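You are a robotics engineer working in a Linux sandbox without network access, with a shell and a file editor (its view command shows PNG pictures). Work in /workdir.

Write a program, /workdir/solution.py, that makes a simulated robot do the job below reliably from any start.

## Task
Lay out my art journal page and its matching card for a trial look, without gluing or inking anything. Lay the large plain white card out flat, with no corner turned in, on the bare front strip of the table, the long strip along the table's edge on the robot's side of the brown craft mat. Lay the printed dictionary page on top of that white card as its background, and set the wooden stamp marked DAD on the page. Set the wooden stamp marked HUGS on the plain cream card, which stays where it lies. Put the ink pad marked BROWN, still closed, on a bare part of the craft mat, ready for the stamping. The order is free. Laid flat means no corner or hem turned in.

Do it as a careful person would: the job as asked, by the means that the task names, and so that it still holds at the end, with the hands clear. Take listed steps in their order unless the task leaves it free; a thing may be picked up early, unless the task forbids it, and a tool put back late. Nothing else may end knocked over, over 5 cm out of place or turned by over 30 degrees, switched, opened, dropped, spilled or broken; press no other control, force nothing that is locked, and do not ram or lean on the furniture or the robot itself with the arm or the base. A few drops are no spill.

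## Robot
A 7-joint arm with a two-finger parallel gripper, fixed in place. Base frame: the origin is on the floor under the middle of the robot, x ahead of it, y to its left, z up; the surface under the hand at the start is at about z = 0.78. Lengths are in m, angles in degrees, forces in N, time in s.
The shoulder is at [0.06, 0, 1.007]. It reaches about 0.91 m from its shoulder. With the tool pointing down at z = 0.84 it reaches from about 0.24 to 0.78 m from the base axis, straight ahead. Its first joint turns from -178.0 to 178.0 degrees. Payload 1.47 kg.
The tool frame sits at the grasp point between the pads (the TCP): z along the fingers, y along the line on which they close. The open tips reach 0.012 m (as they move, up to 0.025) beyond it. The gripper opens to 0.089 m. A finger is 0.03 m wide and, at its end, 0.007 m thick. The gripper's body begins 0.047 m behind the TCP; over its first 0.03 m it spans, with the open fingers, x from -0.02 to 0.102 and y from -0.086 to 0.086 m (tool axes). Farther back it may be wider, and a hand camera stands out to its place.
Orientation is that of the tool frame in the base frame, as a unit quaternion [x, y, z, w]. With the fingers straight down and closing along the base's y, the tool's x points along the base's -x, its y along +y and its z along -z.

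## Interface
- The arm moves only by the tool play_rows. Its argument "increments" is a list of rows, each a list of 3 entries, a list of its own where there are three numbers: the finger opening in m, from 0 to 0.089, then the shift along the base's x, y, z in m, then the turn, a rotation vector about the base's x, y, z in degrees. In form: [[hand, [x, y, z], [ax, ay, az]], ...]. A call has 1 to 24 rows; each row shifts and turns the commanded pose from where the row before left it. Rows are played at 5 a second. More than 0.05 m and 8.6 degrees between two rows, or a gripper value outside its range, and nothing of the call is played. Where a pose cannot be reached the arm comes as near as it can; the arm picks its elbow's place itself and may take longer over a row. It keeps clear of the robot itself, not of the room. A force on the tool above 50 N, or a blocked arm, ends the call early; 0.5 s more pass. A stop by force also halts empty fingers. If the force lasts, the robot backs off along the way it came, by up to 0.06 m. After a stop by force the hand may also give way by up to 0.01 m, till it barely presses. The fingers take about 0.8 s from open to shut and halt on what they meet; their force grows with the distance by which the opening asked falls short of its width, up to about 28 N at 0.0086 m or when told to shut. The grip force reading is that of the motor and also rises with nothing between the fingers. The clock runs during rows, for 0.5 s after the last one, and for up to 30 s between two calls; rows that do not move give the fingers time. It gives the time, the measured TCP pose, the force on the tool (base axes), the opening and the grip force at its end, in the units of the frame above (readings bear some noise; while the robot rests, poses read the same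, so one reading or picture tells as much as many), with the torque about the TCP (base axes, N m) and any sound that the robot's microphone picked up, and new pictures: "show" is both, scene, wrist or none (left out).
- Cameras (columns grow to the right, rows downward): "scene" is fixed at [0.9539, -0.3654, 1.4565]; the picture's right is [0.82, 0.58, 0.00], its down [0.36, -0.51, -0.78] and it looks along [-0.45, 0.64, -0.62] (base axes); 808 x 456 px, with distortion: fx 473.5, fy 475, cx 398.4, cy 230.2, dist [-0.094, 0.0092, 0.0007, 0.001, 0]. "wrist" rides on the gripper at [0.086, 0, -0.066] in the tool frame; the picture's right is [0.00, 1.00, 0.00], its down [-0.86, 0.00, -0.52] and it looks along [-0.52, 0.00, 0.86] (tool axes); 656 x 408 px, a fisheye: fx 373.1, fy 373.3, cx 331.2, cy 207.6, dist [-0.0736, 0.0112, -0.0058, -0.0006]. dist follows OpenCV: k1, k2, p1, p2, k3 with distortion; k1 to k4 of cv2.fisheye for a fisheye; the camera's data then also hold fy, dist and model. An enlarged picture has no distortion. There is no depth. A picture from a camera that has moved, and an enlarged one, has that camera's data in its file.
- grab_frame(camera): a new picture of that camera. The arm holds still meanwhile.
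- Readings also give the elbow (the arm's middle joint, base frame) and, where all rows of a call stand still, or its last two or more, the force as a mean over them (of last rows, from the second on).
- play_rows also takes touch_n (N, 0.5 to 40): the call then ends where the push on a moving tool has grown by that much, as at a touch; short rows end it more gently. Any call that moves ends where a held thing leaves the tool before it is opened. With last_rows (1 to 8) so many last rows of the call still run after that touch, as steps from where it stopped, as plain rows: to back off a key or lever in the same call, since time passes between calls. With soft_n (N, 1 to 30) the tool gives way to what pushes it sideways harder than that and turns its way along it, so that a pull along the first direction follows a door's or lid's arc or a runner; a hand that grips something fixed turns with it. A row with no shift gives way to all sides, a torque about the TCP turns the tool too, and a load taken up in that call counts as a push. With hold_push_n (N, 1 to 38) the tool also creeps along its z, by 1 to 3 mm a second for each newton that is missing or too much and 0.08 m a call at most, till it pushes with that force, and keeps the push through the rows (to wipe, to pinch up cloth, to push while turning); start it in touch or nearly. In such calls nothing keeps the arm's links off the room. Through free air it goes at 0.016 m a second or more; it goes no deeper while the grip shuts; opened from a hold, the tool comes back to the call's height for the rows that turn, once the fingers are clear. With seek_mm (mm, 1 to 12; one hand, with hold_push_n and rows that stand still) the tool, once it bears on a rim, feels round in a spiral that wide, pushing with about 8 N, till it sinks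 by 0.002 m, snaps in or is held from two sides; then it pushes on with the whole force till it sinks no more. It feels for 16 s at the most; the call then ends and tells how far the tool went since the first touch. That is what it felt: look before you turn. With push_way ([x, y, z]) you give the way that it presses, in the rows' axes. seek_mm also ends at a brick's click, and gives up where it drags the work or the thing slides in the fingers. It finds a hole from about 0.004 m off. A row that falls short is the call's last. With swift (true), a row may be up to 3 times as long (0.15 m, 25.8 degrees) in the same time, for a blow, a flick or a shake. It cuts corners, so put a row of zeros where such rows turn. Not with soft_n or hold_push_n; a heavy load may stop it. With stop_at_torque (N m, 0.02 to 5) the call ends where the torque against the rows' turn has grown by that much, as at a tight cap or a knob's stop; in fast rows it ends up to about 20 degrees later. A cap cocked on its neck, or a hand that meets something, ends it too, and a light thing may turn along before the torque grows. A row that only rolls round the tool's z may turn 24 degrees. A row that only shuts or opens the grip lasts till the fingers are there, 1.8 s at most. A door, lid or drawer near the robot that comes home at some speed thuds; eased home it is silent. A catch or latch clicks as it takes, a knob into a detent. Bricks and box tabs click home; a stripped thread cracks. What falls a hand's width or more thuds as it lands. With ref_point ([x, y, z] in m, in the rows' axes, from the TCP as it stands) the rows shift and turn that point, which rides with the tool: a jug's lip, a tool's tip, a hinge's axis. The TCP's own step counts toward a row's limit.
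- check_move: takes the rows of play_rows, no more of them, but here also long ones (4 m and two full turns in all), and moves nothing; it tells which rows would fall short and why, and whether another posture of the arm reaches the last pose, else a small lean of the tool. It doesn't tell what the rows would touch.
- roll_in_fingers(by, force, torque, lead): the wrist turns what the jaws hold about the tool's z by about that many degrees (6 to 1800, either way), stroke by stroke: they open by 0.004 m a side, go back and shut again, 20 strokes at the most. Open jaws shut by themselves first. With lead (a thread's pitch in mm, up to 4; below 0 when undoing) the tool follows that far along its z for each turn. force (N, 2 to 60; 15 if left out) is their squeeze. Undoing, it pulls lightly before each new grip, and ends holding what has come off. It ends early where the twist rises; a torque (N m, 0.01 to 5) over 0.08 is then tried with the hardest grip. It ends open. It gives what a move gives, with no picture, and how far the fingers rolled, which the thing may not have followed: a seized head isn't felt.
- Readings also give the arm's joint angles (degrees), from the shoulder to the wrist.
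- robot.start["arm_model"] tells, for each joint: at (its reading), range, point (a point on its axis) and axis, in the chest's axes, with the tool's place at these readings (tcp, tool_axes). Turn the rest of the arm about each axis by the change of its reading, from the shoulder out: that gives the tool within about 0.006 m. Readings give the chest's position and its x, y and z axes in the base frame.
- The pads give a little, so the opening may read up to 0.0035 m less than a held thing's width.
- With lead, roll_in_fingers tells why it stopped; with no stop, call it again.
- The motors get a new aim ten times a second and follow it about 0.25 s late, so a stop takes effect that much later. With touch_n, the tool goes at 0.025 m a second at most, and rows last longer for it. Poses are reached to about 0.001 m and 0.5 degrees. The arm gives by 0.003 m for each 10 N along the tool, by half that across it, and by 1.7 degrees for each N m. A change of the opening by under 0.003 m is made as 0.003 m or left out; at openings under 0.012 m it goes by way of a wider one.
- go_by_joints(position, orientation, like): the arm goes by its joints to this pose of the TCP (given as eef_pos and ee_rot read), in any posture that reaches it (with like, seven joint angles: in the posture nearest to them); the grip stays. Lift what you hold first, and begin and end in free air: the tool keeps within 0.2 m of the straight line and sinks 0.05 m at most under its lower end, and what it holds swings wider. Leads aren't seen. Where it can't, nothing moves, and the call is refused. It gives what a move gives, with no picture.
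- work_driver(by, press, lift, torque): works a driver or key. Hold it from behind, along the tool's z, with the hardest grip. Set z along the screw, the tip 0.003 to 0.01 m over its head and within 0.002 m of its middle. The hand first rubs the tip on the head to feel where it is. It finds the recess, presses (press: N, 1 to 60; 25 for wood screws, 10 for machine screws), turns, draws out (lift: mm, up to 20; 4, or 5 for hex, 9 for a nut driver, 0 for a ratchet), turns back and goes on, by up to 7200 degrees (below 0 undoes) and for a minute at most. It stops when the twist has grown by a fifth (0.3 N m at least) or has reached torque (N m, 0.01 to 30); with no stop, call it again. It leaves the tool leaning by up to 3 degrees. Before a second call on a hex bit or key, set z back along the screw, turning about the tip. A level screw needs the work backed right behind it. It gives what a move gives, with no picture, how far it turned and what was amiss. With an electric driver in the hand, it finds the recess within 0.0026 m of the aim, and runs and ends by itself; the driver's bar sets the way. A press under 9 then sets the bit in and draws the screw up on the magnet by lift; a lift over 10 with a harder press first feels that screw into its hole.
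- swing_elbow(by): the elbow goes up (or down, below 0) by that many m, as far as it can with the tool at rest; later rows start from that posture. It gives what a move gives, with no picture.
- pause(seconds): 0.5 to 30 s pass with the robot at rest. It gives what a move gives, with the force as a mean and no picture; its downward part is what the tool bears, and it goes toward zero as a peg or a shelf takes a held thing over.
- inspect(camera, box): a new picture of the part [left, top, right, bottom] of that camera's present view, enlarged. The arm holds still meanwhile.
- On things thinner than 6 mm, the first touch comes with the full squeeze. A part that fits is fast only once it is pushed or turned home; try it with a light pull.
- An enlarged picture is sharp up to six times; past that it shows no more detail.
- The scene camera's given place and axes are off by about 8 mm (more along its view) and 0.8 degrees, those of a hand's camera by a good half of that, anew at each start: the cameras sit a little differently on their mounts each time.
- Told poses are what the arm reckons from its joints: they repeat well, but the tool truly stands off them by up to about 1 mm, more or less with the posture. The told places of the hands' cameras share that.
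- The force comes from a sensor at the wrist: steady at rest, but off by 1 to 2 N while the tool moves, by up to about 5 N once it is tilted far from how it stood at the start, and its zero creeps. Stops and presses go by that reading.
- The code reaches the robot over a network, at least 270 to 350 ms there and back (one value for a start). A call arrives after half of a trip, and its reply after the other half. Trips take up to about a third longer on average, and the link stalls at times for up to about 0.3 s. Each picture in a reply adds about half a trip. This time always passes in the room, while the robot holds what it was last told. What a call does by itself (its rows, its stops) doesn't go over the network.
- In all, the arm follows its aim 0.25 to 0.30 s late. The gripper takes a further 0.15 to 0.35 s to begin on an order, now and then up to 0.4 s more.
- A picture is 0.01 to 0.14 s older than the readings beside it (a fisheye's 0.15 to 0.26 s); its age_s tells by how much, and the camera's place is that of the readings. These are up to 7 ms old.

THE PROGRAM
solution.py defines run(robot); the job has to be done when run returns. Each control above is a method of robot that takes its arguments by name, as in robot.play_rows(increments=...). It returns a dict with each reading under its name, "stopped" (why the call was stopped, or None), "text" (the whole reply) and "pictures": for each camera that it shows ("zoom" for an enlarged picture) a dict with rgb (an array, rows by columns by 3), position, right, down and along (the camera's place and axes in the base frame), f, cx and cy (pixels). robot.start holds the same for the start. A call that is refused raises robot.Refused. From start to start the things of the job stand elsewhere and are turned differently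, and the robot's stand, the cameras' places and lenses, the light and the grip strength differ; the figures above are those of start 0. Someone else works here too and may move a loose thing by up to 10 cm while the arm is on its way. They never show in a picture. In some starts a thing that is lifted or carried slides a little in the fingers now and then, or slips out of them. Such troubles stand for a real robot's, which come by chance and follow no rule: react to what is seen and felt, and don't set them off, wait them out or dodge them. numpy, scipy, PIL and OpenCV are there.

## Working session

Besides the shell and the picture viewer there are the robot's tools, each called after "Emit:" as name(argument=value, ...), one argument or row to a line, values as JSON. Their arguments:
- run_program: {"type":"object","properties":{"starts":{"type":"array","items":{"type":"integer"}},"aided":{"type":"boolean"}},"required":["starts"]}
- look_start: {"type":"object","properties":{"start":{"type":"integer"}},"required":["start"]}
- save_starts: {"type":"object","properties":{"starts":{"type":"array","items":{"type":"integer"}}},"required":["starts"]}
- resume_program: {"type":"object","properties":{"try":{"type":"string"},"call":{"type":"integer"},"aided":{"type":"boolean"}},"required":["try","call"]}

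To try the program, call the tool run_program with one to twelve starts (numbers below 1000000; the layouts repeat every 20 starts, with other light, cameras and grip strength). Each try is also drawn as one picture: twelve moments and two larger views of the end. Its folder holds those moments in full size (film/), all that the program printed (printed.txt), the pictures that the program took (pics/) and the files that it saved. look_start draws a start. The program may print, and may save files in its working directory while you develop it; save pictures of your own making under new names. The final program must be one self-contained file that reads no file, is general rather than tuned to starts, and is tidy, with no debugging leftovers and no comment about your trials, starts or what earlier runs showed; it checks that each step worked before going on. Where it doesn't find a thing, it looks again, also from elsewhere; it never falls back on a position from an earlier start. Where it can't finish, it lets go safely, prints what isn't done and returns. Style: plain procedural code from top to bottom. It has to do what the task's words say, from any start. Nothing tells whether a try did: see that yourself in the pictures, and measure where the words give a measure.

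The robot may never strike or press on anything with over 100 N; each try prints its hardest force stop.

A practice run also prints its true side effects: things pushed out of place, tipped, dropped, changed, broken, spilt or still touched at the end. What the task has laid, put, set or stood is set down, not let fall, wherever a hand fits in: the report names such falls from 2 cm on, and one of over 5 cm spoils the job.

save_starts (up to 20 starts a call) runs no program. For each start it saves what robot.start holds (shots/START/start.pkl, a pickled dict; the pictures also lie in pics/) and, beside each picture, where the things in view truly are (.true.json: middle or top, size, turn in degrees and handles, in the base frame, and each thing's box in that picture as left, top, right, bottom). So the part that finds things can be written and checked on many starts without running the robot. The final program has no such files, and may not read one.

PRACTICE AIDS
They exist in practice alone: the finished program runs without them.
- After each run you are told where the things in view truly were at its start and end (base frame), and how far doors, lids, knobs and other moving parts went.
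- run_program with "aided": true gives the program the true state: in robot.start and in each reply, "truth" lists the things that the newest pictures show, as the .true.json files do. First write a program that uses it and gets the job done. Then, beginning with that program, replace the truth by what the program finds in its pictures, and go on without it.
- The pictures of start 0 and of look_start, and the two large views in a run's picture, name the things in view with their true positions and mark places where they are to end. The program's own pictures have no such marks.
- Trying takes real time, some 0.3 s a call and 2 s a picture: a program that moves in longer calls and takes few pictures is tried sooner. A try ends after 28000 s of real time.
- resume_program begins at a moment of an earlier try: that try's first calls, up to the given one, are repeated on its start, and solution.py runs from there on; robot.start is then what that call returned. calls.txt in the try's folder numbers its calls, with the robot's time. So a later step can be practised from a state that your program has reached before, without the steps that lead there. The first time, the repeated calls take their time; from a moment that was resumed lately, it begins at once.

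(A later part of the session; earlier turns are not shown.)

Emit:
run_program(
  starts=[303,304,305,307,308,309,310,311,313,314,318,319],
)

```text
start 303: the program ran to its end; ended at 331 s after 177 calls; force stops 0; side effects: none; picture: runs/013_start303/film.png
truly, at the start (base frame, m): white journal card middle [0.545, 0.559, 0.781], its own corners [[0.423, 0.541, 0.781], [0.518, 0.438, 0.781], [0.667, 0.576, 0.781], [0.573, 0.679, 0.781]], 100% lying open; table front strip top [0.361, 0.29, 0.78], turned -45.0 degrees; dictionary page middle [0.64, 0.502, 0.781], its own corners [[0.518, 0.469, 0.781], [0.641, 0.375, 0.783], [0.761, 0.536, 0.783], [0.639, 0.629, 0.781]], 100% lying open; rubber stamp middle [0.029, 0.61, 0.793], turned -65.0 degrees; rubber stamp middle [0.795, 0.282, 0.793], turned 170.0 degrees; cream card panel middle [0.694, 0.468, 0.781], its own corners [[0.616, 0.407, 0.781], [0.722, 0.374, 0.781], [0.771, 0.528, 0.781], [0.665, 0.562, 0.781]], 100% lying open; ink pad middle [0.462, 0.131, 0.788], turned -117.0 degrees; craft mat top [0.58, 0.552, 0.78], turned -45.0 degrees; burnisher middle [0.327, 0.688, 0.783], turned 42.0 degrees
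truly, at the end (base frame, m): white journal card middle [0.369, 0.305, 0.78], its own corners [[0.341, 0.425, 0.78], [0.247, 0.322, 0.781], [0.396, 0.185, 0.78], [0.491, 0.288, 0.78]], 100% lying open; table front strip top [0.361, 0.29, 0.78], turned -45.0 degrees; dictionary page middle [0.362, 0.297, 0.781], its own corners [[0.343, 0.422, 0.781], [0.235, 0.31, 0.783], [0.381, 0.172, 0.783], [0.488, 0.283, 0.781]], 100% lying open; rubber stamp middle [0.365, 0.303, 0.793], turned -120.0 degrees; rubber stamp middle [0.695, 0.469, 0.794], turned -159.0 degrees; cream card panel middle [0.693, 0.467, 0.781], its own corners [[0.616, 0.407, 0.781], [0.722, 0.373, 0.781], [0.771, 0.528, 0.781], [0.665, 0.561, 0.781]], 100% lying open; ink pad middle [0.525, 0.51, 0.789], turned -87.0 degrees; craft mat top [0.58, 0.552, 0.78], turned -45.0 degrees; brown ink pad lid middle [0.525, 0.51, 0.798], turned to -0.0 degrees (shut 0.0, open 105.0)
truly, parts that move: screw handle turns from 0 (shut) to 360 (open) degrees: 0 at the start, 0 to 0 on the way, 0 at the end; brown ink pad lid turns from 0 (shut) to 105 (open) degrees: -0 at the start, -0 to -0 on the way, -0 at the end; press crank turns from 0 (shut) to 360 (open) degrees: -0 at the start, -0 to -0 on the way, -0 at the end; blue ink pad lid turns from 0 (shut) to 105 (open) degrees: -0 at the start, -0 to -0 on the way, -0 at the end; embossing folder turns from 0 (shut) to 97 (open) degrees: -0 at the start, -0 to -0 on the way, -0 at the end; press carriage slides from 0 (shut) to 265 (open) mm: -0 at the start, -0 to -0 on the way, -0 at the end; press roller turns from 0 (shut) to 360 (open) degrees: -0 at the start, -0 to -0 on the way, -0 at the end
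The trial layout is done.

start 304: the program ran to its end; ended at 282 s after 157 calls; force stops 0; side effects: none; picture: runs/013_start304/film.png
truly, at the start (base frame, m): white journal card middle [0.404, 0.558, 0.781], its own corners [[0.282, 0.541, 0.781], [0.376, 0.438, 0.781], [0.526, 0.576, 0.781], [0.431, 0.679, 0.781]], 100% lying open; table front strip top [0.219, 0.29, 0.78], turned -45.0 degrees; dictionary page middle [0.498, 0.502, 0.781], its own corners [[0.376, 0.469, 0.781], [0.5, 0.375, 0.783], [0.62, 0.536, 0.783], [0.498, 0.629, 0.781]], 100% lying open; rubber stamp middle [0.116, 0.488, 0.793], turned -27.0 degrees; rubber stamp middle [0.567, 0.207, 0.793], turned -45.0 degrees; cream card panel middle [0.552, 0.468, 0.781], its own corners [[0.475, 0.407, 0.781], [0.581, 0.374, 0.781], [0.63, 0.528, 0.781], [0.524, 0.562, 0.781]], 100% lying open; ink pad middle [0.361, 0.124, 0.788], turned 171.0 degrees; craft mat top [0.438, 0.552, 0.78], turned -45.0 degrees; brown ink pad lid middle [0.361, 0.124, 0.798], turned to -0.0 degrees (shut 0.0, open 105.0); marker middle [0.589, 0.348, 0.787], turned -28.0 degrees; screw handle middle [0.962, 0.035, 1.001], turned to 0.0 degrees (shut 0.0, open 360.0)
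truly, at the end (base frame, m): white journal card middle [0.223, 0.307, 0.78], its own corners [[0.199, 0.428, 0.78], [0.101, 0.327, 0.781], [0.247, 0.186, 0.78], [0.344, 0.286, 0.78]], 100% lying open; table front strip top [0.219, 0.29, 0.78], turned -45.0 degrees; dictionary page middle [0.218, 0.302, 0.781], its own corners [[0.2, 0.427, 0.781], [0.092, 0.315, 0.783], [0.237, 0.177, 0.783], [0.344, 0.287, 0.781]], 100% lying open; rubber stamp middle [0.22, 0.303, 0.793], turned -43.0 degrees; rubber stamp middle [0.54, 0.443, 0.794], turned -18.0 degrees; cream card panel middle [0.552, 0.467, 0.781], its own corners [[0.475, 0.407, 0.781], [0.581, 0.373, 0.781], [0.63, 0.528, 0.781], [0.524, 0.561, 0.781]], 100% lying open; ink pad middle [0.384, 0.51, 0.789], turned -152.0 degrees; craft mat top [0.438, 0.552, 0.78], turned -45.0 degrees; brown ink pad lid middle [0.384, 0.51, 0.798], turned to -0.0 degrees (shut 0.0, open 105.0); marker middle [0.589, 0.348, 0.787], turned -28.0 degrees; marker cap middle [0.617, 0.401, 0.787], turned -28.0 degrees; burnisher middle [0.185, 0.688, 0.783], turned 42.0 degrees; glue stick cap middle [0.325, 0.827, 0.863], turned -45.0 degrees; glue stick middle [0.325, 0.827, 0.823], turned -45.0 degrees
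truly, parts that move: brown ink pad lid turns from 0 (shut) to 105 (open) degrees: -0 at the start, -0 to 0.1 on the way, -0 at the end; screw handle turns from 0 (shut) to 360 (open) degrees: 0 at the start, 0 to 0 on the way, 0 at the end; press crank turns from 0 (shut) to 360 (open) degrees: -0 at the start, -0 to -0 on the way, -0 at the end; blue ink pad lid turns from 0 (shut) to 105 (open) degrees: -0 at the start, -0 to -0 on the way, -0 at the end; embossing folder turns from 0 (shut) to 97 (open) degrees: -0 at the start, -0 to -0 on the way, -0 at the end; press carriage slides from 0 (shut) to 265 (open) mm: -0 at the start, -0 to -0 on the way, -0 at the end
The trial layout is done.

start 305: the program ran to its end; ended at 301 s after 149 calls; force stops 0; side effects: none; picture: runs/013_start305/film.png
truly, at the start (base frame, m): white journal card middle [0.439, 0.594, 0.781], its own corners [[0.317, 0.577, 0.781], [0.412, 0.474, 0.781], [0.561, 0.611, 0.781], [0.467, 0.714, 0.781]], 100% lying open; table front strip top [0.254, 0.325, 0.78], turned -45.0 degrees; dictionary page middle [0.534, 0.537, 0.781], its own corners [[0.412, 0.504, 0.781], [0.535, 0.41, 0.783], [0.655, 0.571, 0.783], [0.533, 0.664, 0.781]], 100% lying open; rubber stamp middle [0.094, 0.514, 0.793], turned 166.0 degrees; rubber stamp middle [0.767, 0.278, 0.793], turned 25.0 degrees; cream card panel middle [0.588, 0.503, 0.781], its own corners [[0.51, 0.442, 0.781], [0.616, 0.409, 0.781], [0.665, 0.563, 0.781], [0.559, 0.597, 0.781]], 100% lying open; ink pad middle [0.497, 0.032, 0.788], turned -143.0 degrees; craft mat top [0.474, 0.587, 0.78], turned -45.0 degrees; brown ink pad lid middle [0.497, 0.032, 0.798], turned to -0.0 degrees (shut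 0.0, open 105.0)
truly, at the end (base frame, m): white journal card middle [0.259, 0.341, 0.78], its own corners [[0.235, 0.462, 0.78], [0.138, 0.362, 0.781], [0.284, 0.221, 0.78], [0.381, 0.321, 0.78]], 100% lying open; table front strip top [0.254, 0.325, 0.78], turned -45.0 degrees; dictionary page middle [0.255, 0.337, 0.781], its own corners [[0.235, 0.462, 0.781], [0.128, 0.35, 0.783], [0.275, 0.212, 0.783], [0.381, 0.323, 0.781]], 100% lying open; rubber stamp middle [0.258, 0.339, 0.793], turned 134.0 degrees; rubber stamp middle [0.589, 0.502, 0.794], turned 44.0 degrees; cream card panel middle [0.587, 0.502, 0.781], its own corners [[0.51, 0.442, 0.781], [0.616, 0.408, 0.781], [0.665, 0.563, 0.781], [0.559, 0.596, 0.781]], 100% lying open; ink pad middle [0.42, 0.546, 0.789], turned -94.0 degrees; craft mat top [0.474, 0.587, 0.78], turned -45.0 degrees; brown ink pad lid middle [0.42, 0.546, 0.798], turned to -0.0 degrees (shut 0.0, open 105.0)
truly, parts that move: brown ink pad lid turns from 0 (shut) to 105 (open) degrees: -0 at the start, -0 to -0 on the way, -0 at the end; screw handle turns from 0 (shut) to 360 (open) degrees: 0 at the start, 0 to 0 on the way, 0 at the end; press crank turns from 0 (shut) to 360 (open) degrees: -0 at the start, -0 to -0 on the way, -0 at the end; blue ink pad lid turns from 0 (shut) to 105 (open) degrees: -0 at the start, -0 to -0 on the way, -0 at the end; press platen slides from 0 (shut) to 41 (open) mm: 0 at the start, 0 to 0 on the way, 0 at the end; embossing folder turns from 0 (shut) to 97 (open) degrees: -0 at the start, -0 to -0 on the way, -0 at the end; press carriage slides from 0 (shut) to 265 (open) mm: -0 at the start, -0 to -0 on the way, -0 at the end
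The trial layout is done.

start 307: the program ran to its end; ended at 294 s after 152 calls; force stops 0; side effects: none; picture: runs/013_start307/film.png
truly, at the start (base frame, m): white journal card middle [0.681, 0.109, 0.781], its own corners [[0.582, 0.183, 0.781], [0.576, 0.044, 0.781], [0.779, 0.035, 0.781], [0.785, 0.174, 0.781]], 100% lying open; table front strip top [0.36, 0.05, 0.78], turned -90.0 degrees; dictionary page middle [0.707, 0.002, 0.781], its own corners [[0.597, 0.065, 0.781], [0.618, -0.089, 0.783], [0.817, -0.06, 0.783], [0.797, 0.092, 0.781]], 100% lying open; rubber stamp middle [0.281, 0.453, 0.793], turned 84.0 degrees; rubber stamp middle [0.614, -0.378, 0.793], turned -172.0 degrees; cream card panel middle [0.721, -0.06, 0.781], its own corners [[0.624, -0.048, 0.781], [0.675, -0.147, 0.781], [0.819, -0.072, 0.781], [0.768, 0.026, 0.781]], 100% lying open; ink pad middle [0.382, -0.367, 0.788], turned 95.0 degrees; craft mat top [0.7, 0.08, 0.78], turned -90.0 degrees; burnisher middle [0.618, 0.355, 0.783], turned -3.0 degrees; glue stick cap middle [0.815, 0.355, 0.863], turned -90.0 degrees; glue stick middle [0.815, 0.355, 0.823], turned -90.0 degrees; embossing folder middle [0.695, 0.528, 0.819], turned to -0.0 degrees (shut 0.0, open 97.0)
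truly, at the end (base frame, m): white journal card middle [0.372, 0.058, 0.78], its own corners [[0.44, 0.16, 0.78], [0.3, 0.158, 0.781], [0.304, -0.045, 0.78], [0.444, -0.043, 0.78]], 100% lying open; table front strip top [0.36, 0.05, 0.78], turned -90.0 degrees; dictionary page middle [0.361, 0.056, 0.781], its own corners [[0.44, 0.155, 0.781], [0.285, 0.157, 0.783], [0.284, -0.044, 0.783], [0.437, -0.046, 0.781]], 100% lying open; rubber stamp middle [0.364, 0.06, 0.793], turned 26.0 degrees; rubber stamp middle [0.722, -0.059, 0.794], turned -140.0 degrees; cream card panel middle [0.725, -0.057, 0.781], its own corners [[0.627, -0.047, 0.781], [0.681, -0.144, 0.781], [0.822, -0.066, 0.781], [0.769, 0.031, 0.781]], 100% lying open; ink pad middle [0.676, 0.116, 0.789], turned 161.0 degrees; craft mat top [0.7, 0.08, 0.78], turned -90.0 degrees; brown ink pad lid middle [0.676, 0.116, 0.798], turned to -0.0 degrees (shut 0.0, open 105.0); marker middle [0.663, -0.171, 0.787], turned -73.0 degrees; marker cap middle [0.72, -0.153, 0.787], turned -73.0 degrees; burnisher middle [0.618, 0.355, 0.783], turned -3.0 degrees; glue stick cap middle [0.815, 0.355, 0.863], turned -90.0 degrees; glue stick middle [0.815, 0.355, 0.823], turned -90.0 degrees
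truly, parts that move: embossing folder turns from 0 (shut) to 97 (open) degrees: -0 at the start, -0 to -0 on the way, -0 at the end; brown ink pad lid turns from 0 (shut) to 105 (open) degrees: -0 at the start, -0 to -0 on the way, -0 at the end; screw handle turns from 0 (shut) to 360 (open) degrees: 0 at the start, 0 to 0 on the way, 0 at the end; press crank turns from 0 (shut) to 360 (open) degrees: -0 at the start, -0 to -0 on the way, -0 at the end; blue ink pad lid turns from 0 (shut) to 105 (open) degrees: -0 at the start, -0 to -0 on the way, -0 at the end; press platen slides from 0 (shut) to 41 (open) mm: 0 at the start, 0 to 0 on the way, 0 at the end; press carriage slides from 0 (shut) to 265 (open) mm: -0 at the start, -0 to -0 on the way, -0 at the end
The trial layout is done.

start 308: the program ran to its end; ended at 349 s after 194 calls; force stops 0; side effects: none; picture: runs/013_start308/film.png
truly, at the start (base frame, m): white journal card middle [0.475, 0.559, 0.781], its own corners [[0.353, 0.541, 0.781], [0.447, 0.438, 0.781], [0.597, 0.576, 0.781], [0.502, 0.679, 0.781]], 100% lying open; table front strip top [0.29, 0.29, 0.78], turned -45.0 degrees; dictionary page middle [0.569, 0.502, 0.781], its own corners [[0.447, 0.469, 0.781], [0.571, 0.375, 0.783], [0.691, 0.536, 0.783], [0.569, 0.629, 0.781]], 100% lying open; rubber stamp middle [0.034, 0.498, 0.793], turned 43.0 degrees; rubber stamp middle [0.744, 0.281, 0.793], turned -60.0 degrees; cream card panel middle [0.623, 0.468, 0.781], its own corners [[0.546, 0.407, 0.781], [0.652, 0.374, 0.781], [0.701, 0.528, 0.781], [0.595, 0.562, 0.781]], 100% lying open; ink pad middle [0.411, 0.243, 0.788], turned -2.0 degrees; craft mat top [0.509, 0.552, 0.78], turned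 -45.0 degrees; burnisher middle [0.256, 0.688, 0.783], turned 42.0 degrees; press crank middle [-0.001, 0.876, 0.891], turned to -0.0 degrees (shut 0.0, open 360.0)
truly, at the end (base frame, m): white journal card middle [0.297, 0.305, 0.78], its own corners [[0.274, 0.426, 0.78], [0.176, 0.326, 0.781], [0.321, 0.184, 0.78], [0.419, 0.284, 0.78]], 100% lying open; table front strip top [0.29, 0.29, 0.78], turned -45.0 degrees; dictionary page middle [0.293, 0.3, 0.781], its own corners [[0.275, 0.426, 0.781], [0.167, 0.315, 0.783], [0.312, 0.175, 0.783], [0.419, 0.285, 0.781]], 100% lying open; rubber stamp middle [0.296, 0.301, 0.793], turned 7.0 degrees; rubber stamp middle [0.624, 0.47, 0.794], turned -36.0 degrees; cream card panel middle [0.624, 0.468, 0.781], its own corners [[0.546, 0.408, 0.781], [0.652, 0.374, 0.781], [0.701, 0.528, 0.781], [0.596, 0.562, 0.781]], 100% lying open; ink pad middle [0.456, 0.509, 0.789], turned 22.0 degrees; craft mat top [0.509, 0.552, 0.78], turned -45.0 degrees; brown ink pad lid middle [0.456, 0.509, 0.798], turned to -0.0 degrees (shut 0.0, open 105.0); marker middle [0.66, 0.348, 0.787], turned -28.0 degrees; marker cap middle [0.688, 0.401, 0.787], turned -28.0 degrees; burnisher middle [0.256, 0.688, 0.783], turned 42.0 degrees; glue stick cap middle [0.396, 0.827, 0.863], turned -45.0 degrees; glue stick middle [0.396, 0.827, 0.823], turned -45.0 degrees
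truly, parts that move: press crank turns from 0 (shut) to 360 (open) degrees: -0 at the start, -0 to -0 on the way, -0 at the end; brown ink pad lid turns from 0 (shut) to 105 (open) degrees: -0 at the start, -0 to 25.7 on the way, -0 at the end; screw handle turns from 0 (shut) to 360 (open) degrees: 0 at the start, 0 to 0 on the way, 0 at the end; blue ink pad lid turns from 0 (shut) to 105 (open) degrees: -0 at the start, -0 to -0 on the way, -0 at the end; embossing folder turns from 0 (shut) to 97 (open) degrees: -0 at the start, -0 to -0 on the way, -0 at the end; press carriage slides from 0 (shut) to 265 (open) mm: -0 at the start, -0 to -0 on the way, -0 at the end
The trial layout is done.

start 309: the program ran to its end; ended at 356 s after 189 calls; force stops 0; side effects: none; picture: runs/013_start309/film.png
truly, at the start (base frame, m): white journal card middle [0.475, 0.558, 0.781], its own corners [[0.353, 0.541, 0.781], [0.447, 0.438, 0.781], [0.597, 0.575, 0.781], [0.502, 0.678, 0.781]], 100% lying open; table front strip top [0.29, 0.29, 0.78], turned -45.0 degrees; dictionary page middle [0.569, 0.502, 0.781], its own corners [[0.447, 0.468, 0.781], [0.571, 0.375, 0.783], [0.691, 0.536, 0.783], [0.569, 0.628, 0.781]], 100% lying open; rubber stamp middle [0.213, 0.456, 0.793], turned 135.0 degrees; rubber stamp middle [0.694, 0.196, 0.793], turned 133.0 degrees; cream card panel middle [0.623, 0.467, 0.781], its own corners [[0.546, 0.407, 0.781], [0.652, 0.373, 0.781], [0.701, 0.528, 0.781], [0.595, 0.561, 0.781]], 100% lying open; ink pad middle [0.456, 0.069, 0.788], turned 30.0 degrees; craft mat top [0.509, 0.552, 0.78], turned -45.0 degrees; brown ink pad lid middle [0.456, 0.069, 0.798], turned to -0.0 degrees (shut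 0.0, open 105.0); marker middle [0.66, 0.348, 0.787], turned -28.0 degrees; marker cap middle [0.688, 0.401, 0.787], turned -28.0 degrees
truly, at the end (base frame, m): white journal card middle [0.296, 0.302, 0.78], its own corners [[0.272, 0.423, 0.78], [0.175, 0.323, 0.781], [0.32, 0.182, 0.78], [0.418, 0.282, 0.78]], 100% lying open; table front strip top [0.29, 0.29, 0.78], turned -45.0 degrees; dictionary page middle [0.292, 0.298, 0.781], its own corners [[0.273, 0.423, 0.781], [0.165, 0.311, 0.783], [0.311, 0.174, 0.783], [0.418, 0.284, 0.781]], 100% lying open; rubber stamp middle [0.294, 0.301, 0.793], turned 112.0 degrees; rubber stamp middle [0.625, 0.468, 0.794], turned -156.0 degrees; cream card panel middle [0.623, 0.467, 0.781], its own corners [[0.546, 0.407, 0.781], [0.652, 0.373, 0.781], [0.701, 0.528, 0.781], [0.595, 0.561, 0.781]], 100% lying open; ink pad middle [0.455, 0.511, 0.789], turned 82.0 degrees; craft mat top [0.509, 0.552, 0.78], turned -45.0 degrees; brown ink pad lid middle [0.455, 0.511, 0.798], turned to -0.0 degrees (shut 0.0, open 105.0); marker middle [0.66, 0.348, 0.787], turned -28.0 degrees; marker cap middle [0.688, 0.401, 0.787], turned -28.0 degrees; burnisher middle [0.256, 0.688, 0.783], turned 42.0 degrees; glue stick cap middle [0.396, 0.827, 0.863], turned -45.0 degrees; glue stick middle [0.396, 0.827, 0.823], turned -45.0 degrees
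truly, parts that move: brown ink pad lid turns from 0 (shut) to 105 (open) degrees: -0 at the start, -0 to 0.6 on the way, -0 at the end; screw handle turns from 0 (shut) to 360 (open) degrees: 0 at the start, 0 to 0 on the way, 0 at the end; press crank turns from 0 (shut) to 360 (open) degrees: -0 at the start, -0 to -0 on the way, -0 at the end; blue ink pad lid turns from 0 (shut) to 105 (open) degrees: -0 at the start, -0 to -0 on the way, -0 at the end; embossing folder turns from 0 (shut) to 97 (open) degrees: -0 at the start, -0 to -0 on the way, -0 at the end; press carriage slides from 0 (shut) to 265 (open) mm: -0 at the start, -0 to -0 on the way, -0 at the end; press platen slides from 0 (shut) to 41 (open) mm: 0 at the start, 0 to 0 on the way, 0 at the end
The trial layout is done.

start 310: the program ran to its end; ended at 388 s after 211 calls; force stops 0; side effects: none; picture: runs/013_start310/film.png
truly, at the start (base frame, m): white journal card middle [0.439, 0.523, 0.781], its own corners [[0.317, 0.506, 0.781], [0.412, 0.403, 0.781], [0.561, 0.54, 0.781], [0.467, 0.643, 0.781]], 100% lying open; table front strip top [0.254, 0.255, 0.78], turned -45.0 degrees; dictionary page middle [0.534, 0.467, 0.781], its own corners [[0.412, 0.433, 0.781], [0.535, 0.339, 0.783], [0.655, 0.501, 0.783], [0.533, 0.593, 0.781]], 100% lying open; rubber stamp middle [0.227, 0.34, 0.793], turned -158.0 degrees; rubber stamp middle [0.559, 0.14, 0.793], turned 49.0 degrees; cream card panel middle [0.588, 0.432, 0.781], its own corners [[0.51, 0.372, 0.781], [0.616, 0.338, 0.781], [0.665, 0.493, 0.781], [0.559, 0.526, 0.781]], 100% lying open; ink pad middle [0.635, 0.021, 0.788], turned -162.0 degrees; craft mat top [0.474, 0.516, 0.78],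 turned -45.0 degrees; brown ink pad lid middle [0.635, 0.021, 0.798], turned to -0.0 degrees (shut 0.0, open 105.0)
truly, at the end (base frame, m): white journal card middle [0.26, 0.272, 0.78], its own corners [[0.236, 0.393, 0.78], [0.139, 0.293, 0.781], [0.285, 0.151, 0.78], [0.382, 0.252, 0.78]], 100% lying open; table front strip top [0.254, 0.255, 0.78], turned -45.0 degrees; dictionary page middle [0.255, 0.268, 0.781], its own corners [[0.236, 0.393, 0.781], [0.129, 0.281, 0.783], [0.275, 0.143, 0.783], [0.381, 0.254, 0.781]], 100% lying open; rubber stamp middle [0.259, 0.268, 0.793], turned -171.0 degrees; rubber stamp middle [0.589, 0.432, 0.794], turned 55.0 degrees; cream card panel middle [0.588, 0.432, 0.781], its own corners [[0.511, 0.372, 0.781], [0.616, 0.338, 0.781], [0.665, 0.493, 0.781], [0.559, 0.526, 0.781]], 100% lying open; ink pad middle [0.406, 0.488, 0.789], turned -110.0 degrees; craft mat top [0.474, 0.516, 0.78], turned -45.0 degrees; brown ink pad lid middle [0.406, 0.488, 0.798], turned to -0.0 degrees (shut 0.0, open 105.0); burnisher middle [0.221, 0.653, 0.783], turned 42.0 degrees; marker middle [0.625, 0.313, 0.787], turned -28.0 degrees; marker cap middle [0.652, 0.366, 0.787], turned -28.0 degrees; glue stick cap middle [0.36, 0.792, 0.863], turned -45.0 degrees; glue stick middle [0.36, 0.792, 0.823], turned -45.0 degrees
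truly, parts that move: brown ink pad lid turns from 0 (shut) to 105 (open) degrees: -0 at the start, -0 to 0.1 on the way, -0 at the end; screw handle turns from 0 (shut) to 360 (open) degrees: 0 at the start, 0 to 0 on the way, 0 at the end; press platen slides from 0 (shut) to 41 (open) mm: 0 at the start, 0 to 0 on the way, 0 at the end; blue ink pad lid turns from 0 (shut) to 105 (open) degrees: -0 at the start, -0 to -0 on the way, -0 at the end
The trial layout is done.

start 311: the program ran to its end; ended at 331 s after 169 calls; force stops 0; side effects: none; picture: runs/013_start311/film.png
truly, at the start (base frame, m): white journal card middle [0.475, 0.559, 0.781], its own corners [[0.353, 0.541, 0.781], [0.447, 0.438, 0.781], [0.597, 0.576, 0.781], [0.502, 0.679, 0.781]], 100% lying open; table front strip top [0.29, 0.29, 0.78], turned -45.0 degrees; dictionary page middle [0.569, 0.502, 0.781], its own corners [[0.447, 0.469, 0.781], [0.571, 0.375, 0.783], [0.691, 0.536, 0.783], [0.569, 0.629, 0.781]], 100% lying open; rubber stamp middle [0.154, 0.543, 0.793], turned -68.0 degrees; rubber stamp middle [0.686, 0.218, 0.793], turned 86.0 degrees; cream card panel middle [0.623, 0.468, 0.781], its own corners [[0.546, 0.407, 0.781], [0.652, 0.374, 0.781], [0.701, 0.528, 0.781], [0.595, 0.562, 0.781]], 100% lying open; ink pad middle [0.643, -0.081, 0.788], turned 93.0 degrees; craft mat top [0.509, 0.552, 0.78], turned -45.0 degrees; brown ink pad lid middle [0.643, -0.081, 0.798], turned to -0.0 degrees (shut 0.0, open 105.0)
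truly, at the end (base frame, m): white journal card middle [0.298, 0.306, 0.78], its own corners [[0.271, 0.426, 0.78], [0.177, 0.323, 0.781], [0.326, 0.186, 0.78], [0.42, 0.288, 0.78]], 100% lying open; table front strip top [0.29, 0.29, 0.78], turned -45.0 degrees; dictionary page middle [0.293, 0.302, 0.781], its own corners [[0.273, 0.427, 0.781], [0.166, 0.314, 0.783], [0.313, 0.177, 0.783], [0.419, 0.288, 0.781]], 100% lying open; rubber stamp middle [0.295, 0.304, 0.793], turned -98.0 degrees; rubber stamp middle [0.623, 0.469, 0.794], turned 55.0 degrees; cream card panel middle [0.623, 0.468, 0.781], its own corners [[0.546, 0.407, 0.781], [0.652, 0.374, 0.781], [0.701, 0.528, 0.781], [0.595, 0.562, 0.781]], 100% lying open; ink pad middle [0.452, 0.51, 0.789], turned 157.0 degrees; craft mat top [0.509, 0.552, 0.78], turned -45.0 degrees; brown ink pad lid middle [0.452, 0.51, 0.798], turned to -0.0 degrees (shut 0.0, open 105.0); marker middle [0.66, 0.348, 0.787], turned -28.0 degrees; marker cap middle [0.688, 0.401, 0.787], turned -28.0 degrees; burnisher middle [0.256, 0.688, 0.783], turned 42.0 degrees; glue stick cap middle [0.396, 0.827, 0.863], turned -45.0 degrees; glue stick middle [0.396, 0.827, 0.823], turned -45.0 degrees
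truly, parts that move: brown ink pad lid turns from 0 (shut) to 105 (open) degrees: -0 at the start, -0 to -0 on the way, -0 at the end; screw handle turns from 0 (shut) to 360 (open) degrees: 0 at the start, 0 to 0 on the way, 0 at the end; press crank turns from 0 (shut) to 360 (open) degrees: -0 at the start, -0 to -0 on the way, -0 at the end; blue ink pad lid turns from 0 (shut) to 105 (open) degrees: -0 at the start, -0 to -0 on the way, -0 at the end; press platen slides from 0 (shut) to 41 (open) mm: 0 at the start, 0 to 0 on the way, 0 at the end; embossing folder turns from 0 (shut) to 97 (open) degrees: -0 at the start, -0 to -0 on the way, -0 at the end; press carriage slides from 0 (shut) to 265 (open) mm: -0 at the start, -0 to -0 on the way, -0 at the end; press roller turns from 0 (shut) to 360 (open) degrees: -0 at the start, -0 to -0 on the way, -0 at the end
The trial layout is done.

start 313: the program ran to its end; ended at 550 s after 337 calls; force stops 0; side effects: none; picture: runs/013_start313/film.png
truly, at the start (base frame, m): white journal card middle [0.475, 0.559, 0.781], its own corners [[0.353, 0.541, 0.781], [0.447, 0.438, 0.781], [0.597, 0.576, 0.781], [0.502, 0.679, 0.781]], 100% lying open; table front strip top [0.29, 0.29, 0.78], turned -45.0 degrees; dictionary page middle [0.569, 0.502, 0.781], its own corners [[0.447, 0.469, 0.781], [0.571, 0.375, 0.783], [0.691, 0.536, 0.783], [0.569, 0.629, 0.781]], 100% lying open; rubber stamp middle [0.232, 0.417, 0.793], turned -108.0 degrees; rubber stamp middle [0.699, 0.262, 0.793], turned 121.0 degrees; cream card panel middle [0.623, 0.468, 0.781], its own corners [[0.546, 0.407, 0.781], [0.652, 0.374, 0.781], [0.701, 0.528, 0.781], [0.595, 0.562, 0.781]], 100%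 lying open; ink pad middle [0.579, -0.138, 0.788], turned 135.0 degrees; craft mat top [0.509, 0.552, 0.78], turned -45.0 degrees; burnisher middle [0.256, 0.688, 0.783], turned 42.0 degrees
truly, at the end (base frame, m): white journal card middle [0.298, 0.303, 0.78], its own corners [[0.273, 0.423, 0.78], [0.176, 0.323, 0.781], [0.322, 0.182, 0.78], [0.419, 0.282, 0.78]], 100% lying open; table front strip top [0.29, 0.29, 0.78], turned -45.0 degrees; dictionary page middle [0.29, 0.296, 0.781], its own corners [[0.273, 0.422, 0.781], [0.164, 0.312, 0.783], [0.308, 0.171, 0.783], [0.416, 0.28, 0.781]], 100% lying open; rubber stamp middle [0.293, 0.299, 0.793], turned -128.0 degrees; rubber stamp middle [0.624, 0.468, 0.794], turned -155.0 degrees; cream card panel middle [0.624, 0.468, 0.781], its own corners [[0.546, 0.408, 0.781], [0.652, 0.374, 0.781], [0.701, 0.529, 0.781], [0.595, 0.562, 0.781]], 100% lying open; ink pad middle [0.579, -0.138, 0.788], turned 135.0 degrees; craft mat top [0.509, 0.552, 0.78], turned -45.0 degrees; ink bottle cap middle [0.926, 0.333, 0.829], turned -45.0 degrees; ink bottle middle [0.926, 0.333, 0.806], turned -45.0 degrees; bear picture card middle [0.841, 0.368, 0.781], its own corners [[0.784, 0.367, 0.782], [0.828, 0.313, 0.781], [0.898, 0.369, 0.781], [0.854, 0.424, 0.782]], 100% lying open; marker cap middle [0.688, 0.401, 0.787], turned -28.0 degrees; marker middle [0.66, 0.348, 0.787], turned -28.0 degrees; screw handle middle [1.033, 0.035, 1.001], turned to 0.0 degrees (shut 0.0, open 360.0); mixing dish middle [0.908, 0.485, 0.793], turned -45.0 degrees; paint pan middle [0.979, 0.414, 0.787], turned -39.0 degrees
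truly, parts that move: screw handle turns from 0 (shut) to 360 (open) degrees: 0 at the start, 0 to 0 on the way, 0 at the end; brown ink pad lid turns from 0 (shut) to 105 (open) degrees: -0 at the start, -0 to -0 on the way, -0 at the end; press crank turns from 0 (shut) to 360 (open) degrees: -0 at the start, -0 to -0 on the way, -0 at the end; blue ink pad lid turns from 0 (shut) to 105 (open) degrees: -0 at the start, -0 to -0 on the way, -0 at the end; embossing folder turns from 0 (shut) to 97 (open) degrees: -0 at the start, -0 to -0 on the way, -0 at the end; press carriage slides from 0 (shut) to 265 (open) mm: -0 at the start, -0 to -0 on the way, -0 at the end; press roller turns from 0 (shut) to 360 (open) degrees: -0 at the start, -0 to -0 on the way, -0 at the end; press platen slides from 0 (shut) to 41 (open) mm: 0 at the start, 0 to 0 on the way, 0 at the end
Trouble: BROWN was not found
Trouble: BROWN was not found
Trouble: BROWN was not found
Trouble: BROWN was not found
Not done: the BROWN ink pad put on a bare part of the mat.

start 314: the program ran to its end; ended at 348 s after 183 calls; force stops 0; side effects: none; picture: runs/013_start314/film.png
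truly, at the start (base frame, m): white journal card middle [0.475, 0.488, 0.781], its own corners [[0.353, 0.471, 0.781], [0.447, 0.368, 0.781], [0.597, 0.505, 0.781], [0.502, 0.608, 0.781]], 100% lying open; table front strip top [0.29, 0.219, 0.78], turned -45.0 degrees; dictionary page middle [0.569, 0.431, 0.781], its own corners [[0.447, 0.398, 0.781], [0.571, 0.304, 0.783], [0.691, 0.465, 0.783], [0.569, 0.558, 0.781]], 100% lying open; rubber stamp middle [0.112, 0.456, 0.793], turned 122.0 degrees; rubber stamp middle [0.593, 0.123, 0.793], turned 19.0 degrees; cream card panel middle [0.623, 0.397, 0.781], its own corners [[0.546, 0.336, 0.781], [0.652, 0.303, 0.781], [0.701, 0.457, 0.781], [0.595, 0.491, 0.781]], 100% lying open; ink pad middle [0.645, -0.185, 0.788], turned 98.0 degrees; craft mat top [0.509, 0.481, 0.78], turned -45.0 degrees; marker middle [0.66, 0.277, 0.787], turned -28.0 degrees
truly, at the end (base frame, m): white journal card middle [0.296, 0.234, 0.78], its own corners [[0.271, 0.354, 0.78], [0.175, 0.253, 0.781], [0.322, 0.113, 0.78], [0.418, 0.214, 0.78]], 100% lying open; table front strip top [0.29, 0.219, 0.78], turned -45.0 degrees; dictionary page middle [0.287, 0.225, 0.781], its own corners [[0.268, 0.35, 0.781], [0.161, 0.238, 0.783], [0.307, 0.1, 0.783], [0.413, 0.211, 0.781]], 100% lying open; rubber stamp middle [0.283, 0.224, 0.793], turned 90.0 degrees; rubber stamp middle [0.624, 0.398, 0.794], turned 35.0 degrees; cream card panel middle [0.623, 0.397, 0.781], its own corners [[0.546, 0.336, 0.781], [0.652, 0.303, 0.781], [0.7, 0.457, 0.781], [0.594, 0.491, 0.781]], 100% lying open; ink pad middle [0.456, 0.438, 0.789], turned 168.0 degrees; craft mat top [0.509, 0.481, 0.78], turned -45.0 degrees; brown ink pad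 lid middle [0.456, 0.438, 0.798], turned to -0.0 degrees (shut 0.0, open 105.0); marker middle [0.66, 0.277, 0.787], turned -28.0 degrees; burnisher middle [0.256, 0.617, 0.783], turned 42.0 degrees; marker cap middle [0.688, 0.33, 0.787], turned -28.0 degrees; glue stick cap middle [0.396, 0.757, 0.863], turned -45.0 degrees; glue stick middle [0.396, 0.757, 0.823], turned -45.0 degrees
truly, parts that move: screw handle turns from 0 (shut) to 360 (open) degrees: 0 at the start, 0 to 0 on the way, 0 at the end; brown ink pad lid turns from 0 (shut) to 105 (open) degrees: -0 at the start, -0 to -0 on the way, -0 at the end; press crank turns from 0 (shut) to 360 (open) degrees: -0 at the start, -0 to -0 on the way, -0 at the end; blue ink pad lid turns from 0 (shut) to 105 (open) degrees: -0 at the start, -0 to -0 on the way, -0 at the end; press platen slides from 0 (shut) to 41 (open) mm: 0 at the start, 0 to 0 on the way, 0 at the end; embossing folder turns from 0 (shut) to 97 (open) degrees: -0 at the start, -0 to -0 on the way, -0 at the end; press carriage slides from 0 (shut) to 265 (open) mm: -0 at the start, -0 to -0 on the way, -0 at the end
The trial layout is done.

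start 318: the program ran to its end; ended at 298 s after 151 calls; force stops 0; side effects: none; picture: runs/013_start318/film.png
truly, at the start (base frame, m): white journal card middle [0.439, 0.523, 0.781], its own corners [[0.317, 0.506, 0.781], [0.412, 0.403, 0.781], [0.561, 0.54, 0.781], [0.467, 0.643, 0.781]], 100% lying open; table front strip top [0.254, 0.255, 0.78], turned -45.0 degrees; dictionary page middle [0.534, 0.467, 0.781], its own corners [[0.412, 0.433, 0.781], [0.535, 0.339, 0.783], [0.655, 0.501, 0.783], [0.533, 0.593, 0.781]], 100% lying open; rubber stamp middle [0.133, 0.513, 0.793], turned -27.0 degrees; rubber stamp middle [0.617, 0.18, 0.793], turned -23.0 degrees; cream card panel middle [0.588, 0.432, 0.781], its own corners [[0.51, 0.372, 0.781], [0.616, 0.338, 0.781], [0.665, 0.493, 0.781], [0.559, 0.526, 0.781]], 100% lying open; ink pad middle [0.595, -0.177, 0.788], turned -151.0 degrees; craft mat top [0.474, 0.516, 0.78], turned -45.0 degrees; marker middle [0.625, 0.313, 0.787], turned -28.0 degrees
truly, at the end (base frame, m): white journal card middle [0.26, 0.267, 0.78], its own corners [[0.238, 0.388, 0.78], [0.139, 0.29, 0.781], [0.281, 0.145, 0.78], [0.381, 0.244, 0.78]], 100% lying open; table front strip top [0.254, 0.255, 0.78], turned -45.0 degrees; dictionary page middle [0.254, 0.263, 0.781], its own corners [[0.237, 0.388, 0.781], [0.128, 0.278, 0.783], [0.272, 0.138, 0.783], [0.38, 0.247, 0.781]], 100% lying open; rubber stamp middle [0.254, 0.264, 0.793], turned -51.0 degrees; rubber stamp middle [0.589, 0.431, 0.794], turned -20.0 degrees; cream card panel middle [0.589, 0.432, 0.781], its own corners [[0.511, 0.372, 0.781], [0.617, 0.338, 0.781], [0.666, 0.492, 0.781], [0.56, 0.526, 0.781]],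 100% lying open; ink pad middle [0.418, 0.476, 0.789], turned -82.0 degrees; craft mat top [0.474, 0.516, 0.78], turned -45.0 degrees; brown ink pad lid middle [0.418, 0.476, 0.798], turned to -0.0 degrees (shut 0.0, open 105.0)
truly, parts that move: screw handle turns from 0 (shut) to 360 (open) degrees: 0 at the start, 0 to 0 on the way, 0 at the end; brown ink pad lid turns from 0 (shut) to 105 (open) degrees: -0 at the start, -0 to -0 on the way, -0 at the end; press crank turns from 0 (shut) to 360 (open) degrees: -0 at the start, -0 to -0 on the way, -0 at the end; blue ink pad lid turns from 0 (shut) to 105 (open) degrees: -0 at the start, -0 to -0 on the way, -0 at the end; press platen slides from 0 (shut) to 41 (open) mm: 0 at the start, 0 to 0 on the way, 0 at the end; embossing folder turns from 0 (shut) to 97 (open) degrees: -0 at the start, -0 to -0 on the way, -0 at the end; press carriage slides from 0 (shut) to 265 (open) mm: -0 at the start, -0 to -0 on the way, -0 at the end; press roller turns from 0 (shut) to 360 (open) degrees: -0 at the start, -0 to -0 on the way, -0 at the end
The trial layout is done.

start 319: the program ran to its end; ended at 324 s after 165 calls; force stops 0; side effects: none; picture: runs/013_start319/film.png
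truly, at the start (base frame, m): white journal card middle [0.475, 0.559, 0.781], its own corners [[0.353, 0.541, 0.781], [0.447, 0.438, 0.781], [0.597, 0.576, 0.781], [0.502, 0.679, 0.781]], 100% lying open; table front strip top [0.29, 0.29, 0.78], turned -45.0 degrees; dictionary page middle [0.569, 0.502, 0.781], its own corners [[0.447, 0.469, 0.781], [0.571, 0.375, 0.783], [0.691, 0.536, 0.783], [0.569, 0.629, 0.781]], 100% lying open; rubber stamp middle [0.08, 0.351, 0.793], turned -141.0 degrees; rubber stamp middle [0.665, 0.22, 0.793], turned 44.0 degrees; cream card panel middle [0.623, 0.468, 0.781], its own corners [[0.546, 0.407, 0.781], [0.652, 0.374, 0.781], [0.701, 0.528, 0.781], [0.595, 0.562, 0.781]], 100% lying open; ink pad middle [0.528, 0.002, 0.788], turned -141.0 degrees; craft mat top [0.509, 0.552, 0.78], turned -45.0 degrees; marker middle [0.66, 0.348, 0.787], turned -28.0 degrees; marker cap middle [0.688, 0.401, 0.787], turned -28.0 degrees; burnisher middle [0.256, 0.688, 0.783], turned 42.0 degrees
truly, at the end (base frame, m): white journal card middle [0.295, 0.305, 0.78], its own corners [[0.271, 0.426, 0.78], [0.174, 0.327, 0.781], [0.319, 0.184, 0.78], [0.416, 0.284, 0.78]], 100% lying open; table front strip top [0.29, 0.29, 0.78], turned -45.0 degrees; dictionary page middle [0.286, 0.297, 0.781], its own corners [[0.268, 0.423, 0.781], [0.16, 0.311, 0.783], [0.305, 0.173, 0.783], [0.412, 0.283, 0.781]], 100% lying open; rubber stamp middle [0.291, 0.303, 0.793], turned -172.0 degrees; rubber stamp middle [0.623, 0.469, 0.794], turned 55.0 degrees; cream card panel middle [0.624, 0.468, 0.781], its own corners [[0.546, 0.408, 0.781], [0.652, 0.374, 0.781], [0.702, 0.528, 0.781], [0.596, 0.562, 0.781]], 100% lying open; ink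 pad middle [0.453, 0.508, 0.789], turned -83.0 degrees; craft mat top [0.509, 0.552, 0.78], turned -45.0 degrees; brown ink pad lid middle [0.453, 0.508, 0.798], turned to -0.0 degrees (shut 0.0, open 105.0)
truly, parts that move: screw handle turns from 0 (shut) to 360 (open) degrees: 0 at the start, 0 to 0 on the way, 0 at the end; brown ink pad lid turns from 0 (shut) to 105 (open) degrees: -0 at the start, -0 to -0 on the way, -0 at the end; press crank turns from 0 (shut) to 360 (open) degrees: -0 at the start, -0 to -0 on the way, -0 at the end; blue ink pad lid turns from 0 (shut) to 105 (open) degrees: -0 at the start, -0 to -0 on the way, -0 at the end
The trial layout is done.
```

```bash
cd /workdir; ls runs/013_start313/pics | wc -l; ls runs/013_start313/pics | grep png | head -40 | tr '\n' ' '; echo; sed -n 1,40p runs/013_start313/calls.txt | cut -c1-110; cat runs/013_start313/pics/$(ls runs/013_start313/pics | grep json | sed -n 4p) | head -c 600
```

```text
276
000_scene.png 000_wrist.png 002_wrist.png 006_wrist.png 007_zoom.png 008_zoom.png 012_wrist.png 013_zoom.png 017_wrist.png 021_wrist.png 022_zoom.png 026_wrist.png 030_wrist.png 031_zoom.png 035_wrist.png 039_wrist.png 040_zoom.png 041_zoom.png 045_wrist.png 047_wrist.png 064_wrist.png 068_wrist.png 072_wrist.png 073_zoom.png 078_wrist.png 090_wrist.png 098_wrist.png 107_wrist.png 112_wrist.png 125_wrist.png 131_wrist.png 134_wrist.png 138_wrist.png 142_wrist.png 143_zoom.png 144_zoom.png 149_wrist.png 152_wrist.png 156_wrist.png 157_zoom.png 
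1 3.4 s go_by_joints
2 3.8 s grab_frame
3 7.5 s play_rows
4 8.5 s play_rows
5 8.9 s grab_frame
6 9.5 s inspect
7 10.2 s inspect
8 13.0 s play_rows
9 14.1 s play_rows
10 14.4 s grab_frame
11 15.0 s inspect
12 18.8 s play_rows
13 19.9 s play_rows
14 20.2 s grab_frame
15 24.1 s play_rows
16 25.2 s play_rows
17 25.5 s grab_frame
18 26.2 s inspect
19 29.9 s play_rows
20 31.0 s play_rows
21 31.3 s grab_frame
22 34.7 s play_rows
23 35.8 s play_rows
24 36.1 s grab_frame
25 36.7 s inspect
26 41.5 s play_rows
27 42.6 s play_rows
28 42.9 s grab_frame
29 47.4 s play_rows
30 48.5 s play_rows
31 48.9 s grab_frame
32 49.5 s inspect
33 50.1 s inspect
34 52.7 s play_rows
35 54.2 s play_rows
36 54.6 s grab_frame
37 56.4 s play_rows
38 56.8 s grab_frame
39 58.1 s play_rows
40 61.0 s play_rows
{"position": [0.7433, 0.2117, 1.2292], "right": [0.4964, -0.8681, 0.0011], "down": [-0.8568, -0.4897, 0.1616], "along": [-0.1397, -0.081, -0.9868], "f": 373.1, "cx": 331.2, "cy": 207.6, "fy": 373.3, "dist": [-0.0736, 0.0112, -0.0058, -0.0006], "model": "fisheye", "age_s": 0.209}
```

```bash
cd /workdir && cat > dev/pm.py <<'E'
import sys,cv2,numpy as np
d=sys.argv[1]; ims=[]
for k in sys.argv[2].split(','):
    import glob
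    f=sorted(glob.glob(f'/workdir/runs/{d}/pics/{int(k):03d}_*.png'))[-1]; i=cv2.imread(f); s=min(520/i.shape[1],330/i.shape[0]); i=cv2.resize(i,None,fx=s,fy=s,interpolation=cv2.INTER_AREA)
    o=np.zeros((330,520,3),np.uint8); o[:i.shape[0],:i.shape[1]]=i[:330,:520]; cv2.putText(o,k,(5,20),0,0.7,(0,255,255),2); ims.append(o)
while len(ims)%3: ims.append(np.zeros_like(ims[0]))
cv2.imwrite('/workdir/v/pm.png',np.vstack([np.hstack(ims[i:i+3]) for i in range(0,len(ims),3)]))
E
python3 dev/pm.py 013_start313 12,13,125,131,134,138,142,143,144
```

```text
(no output)
```

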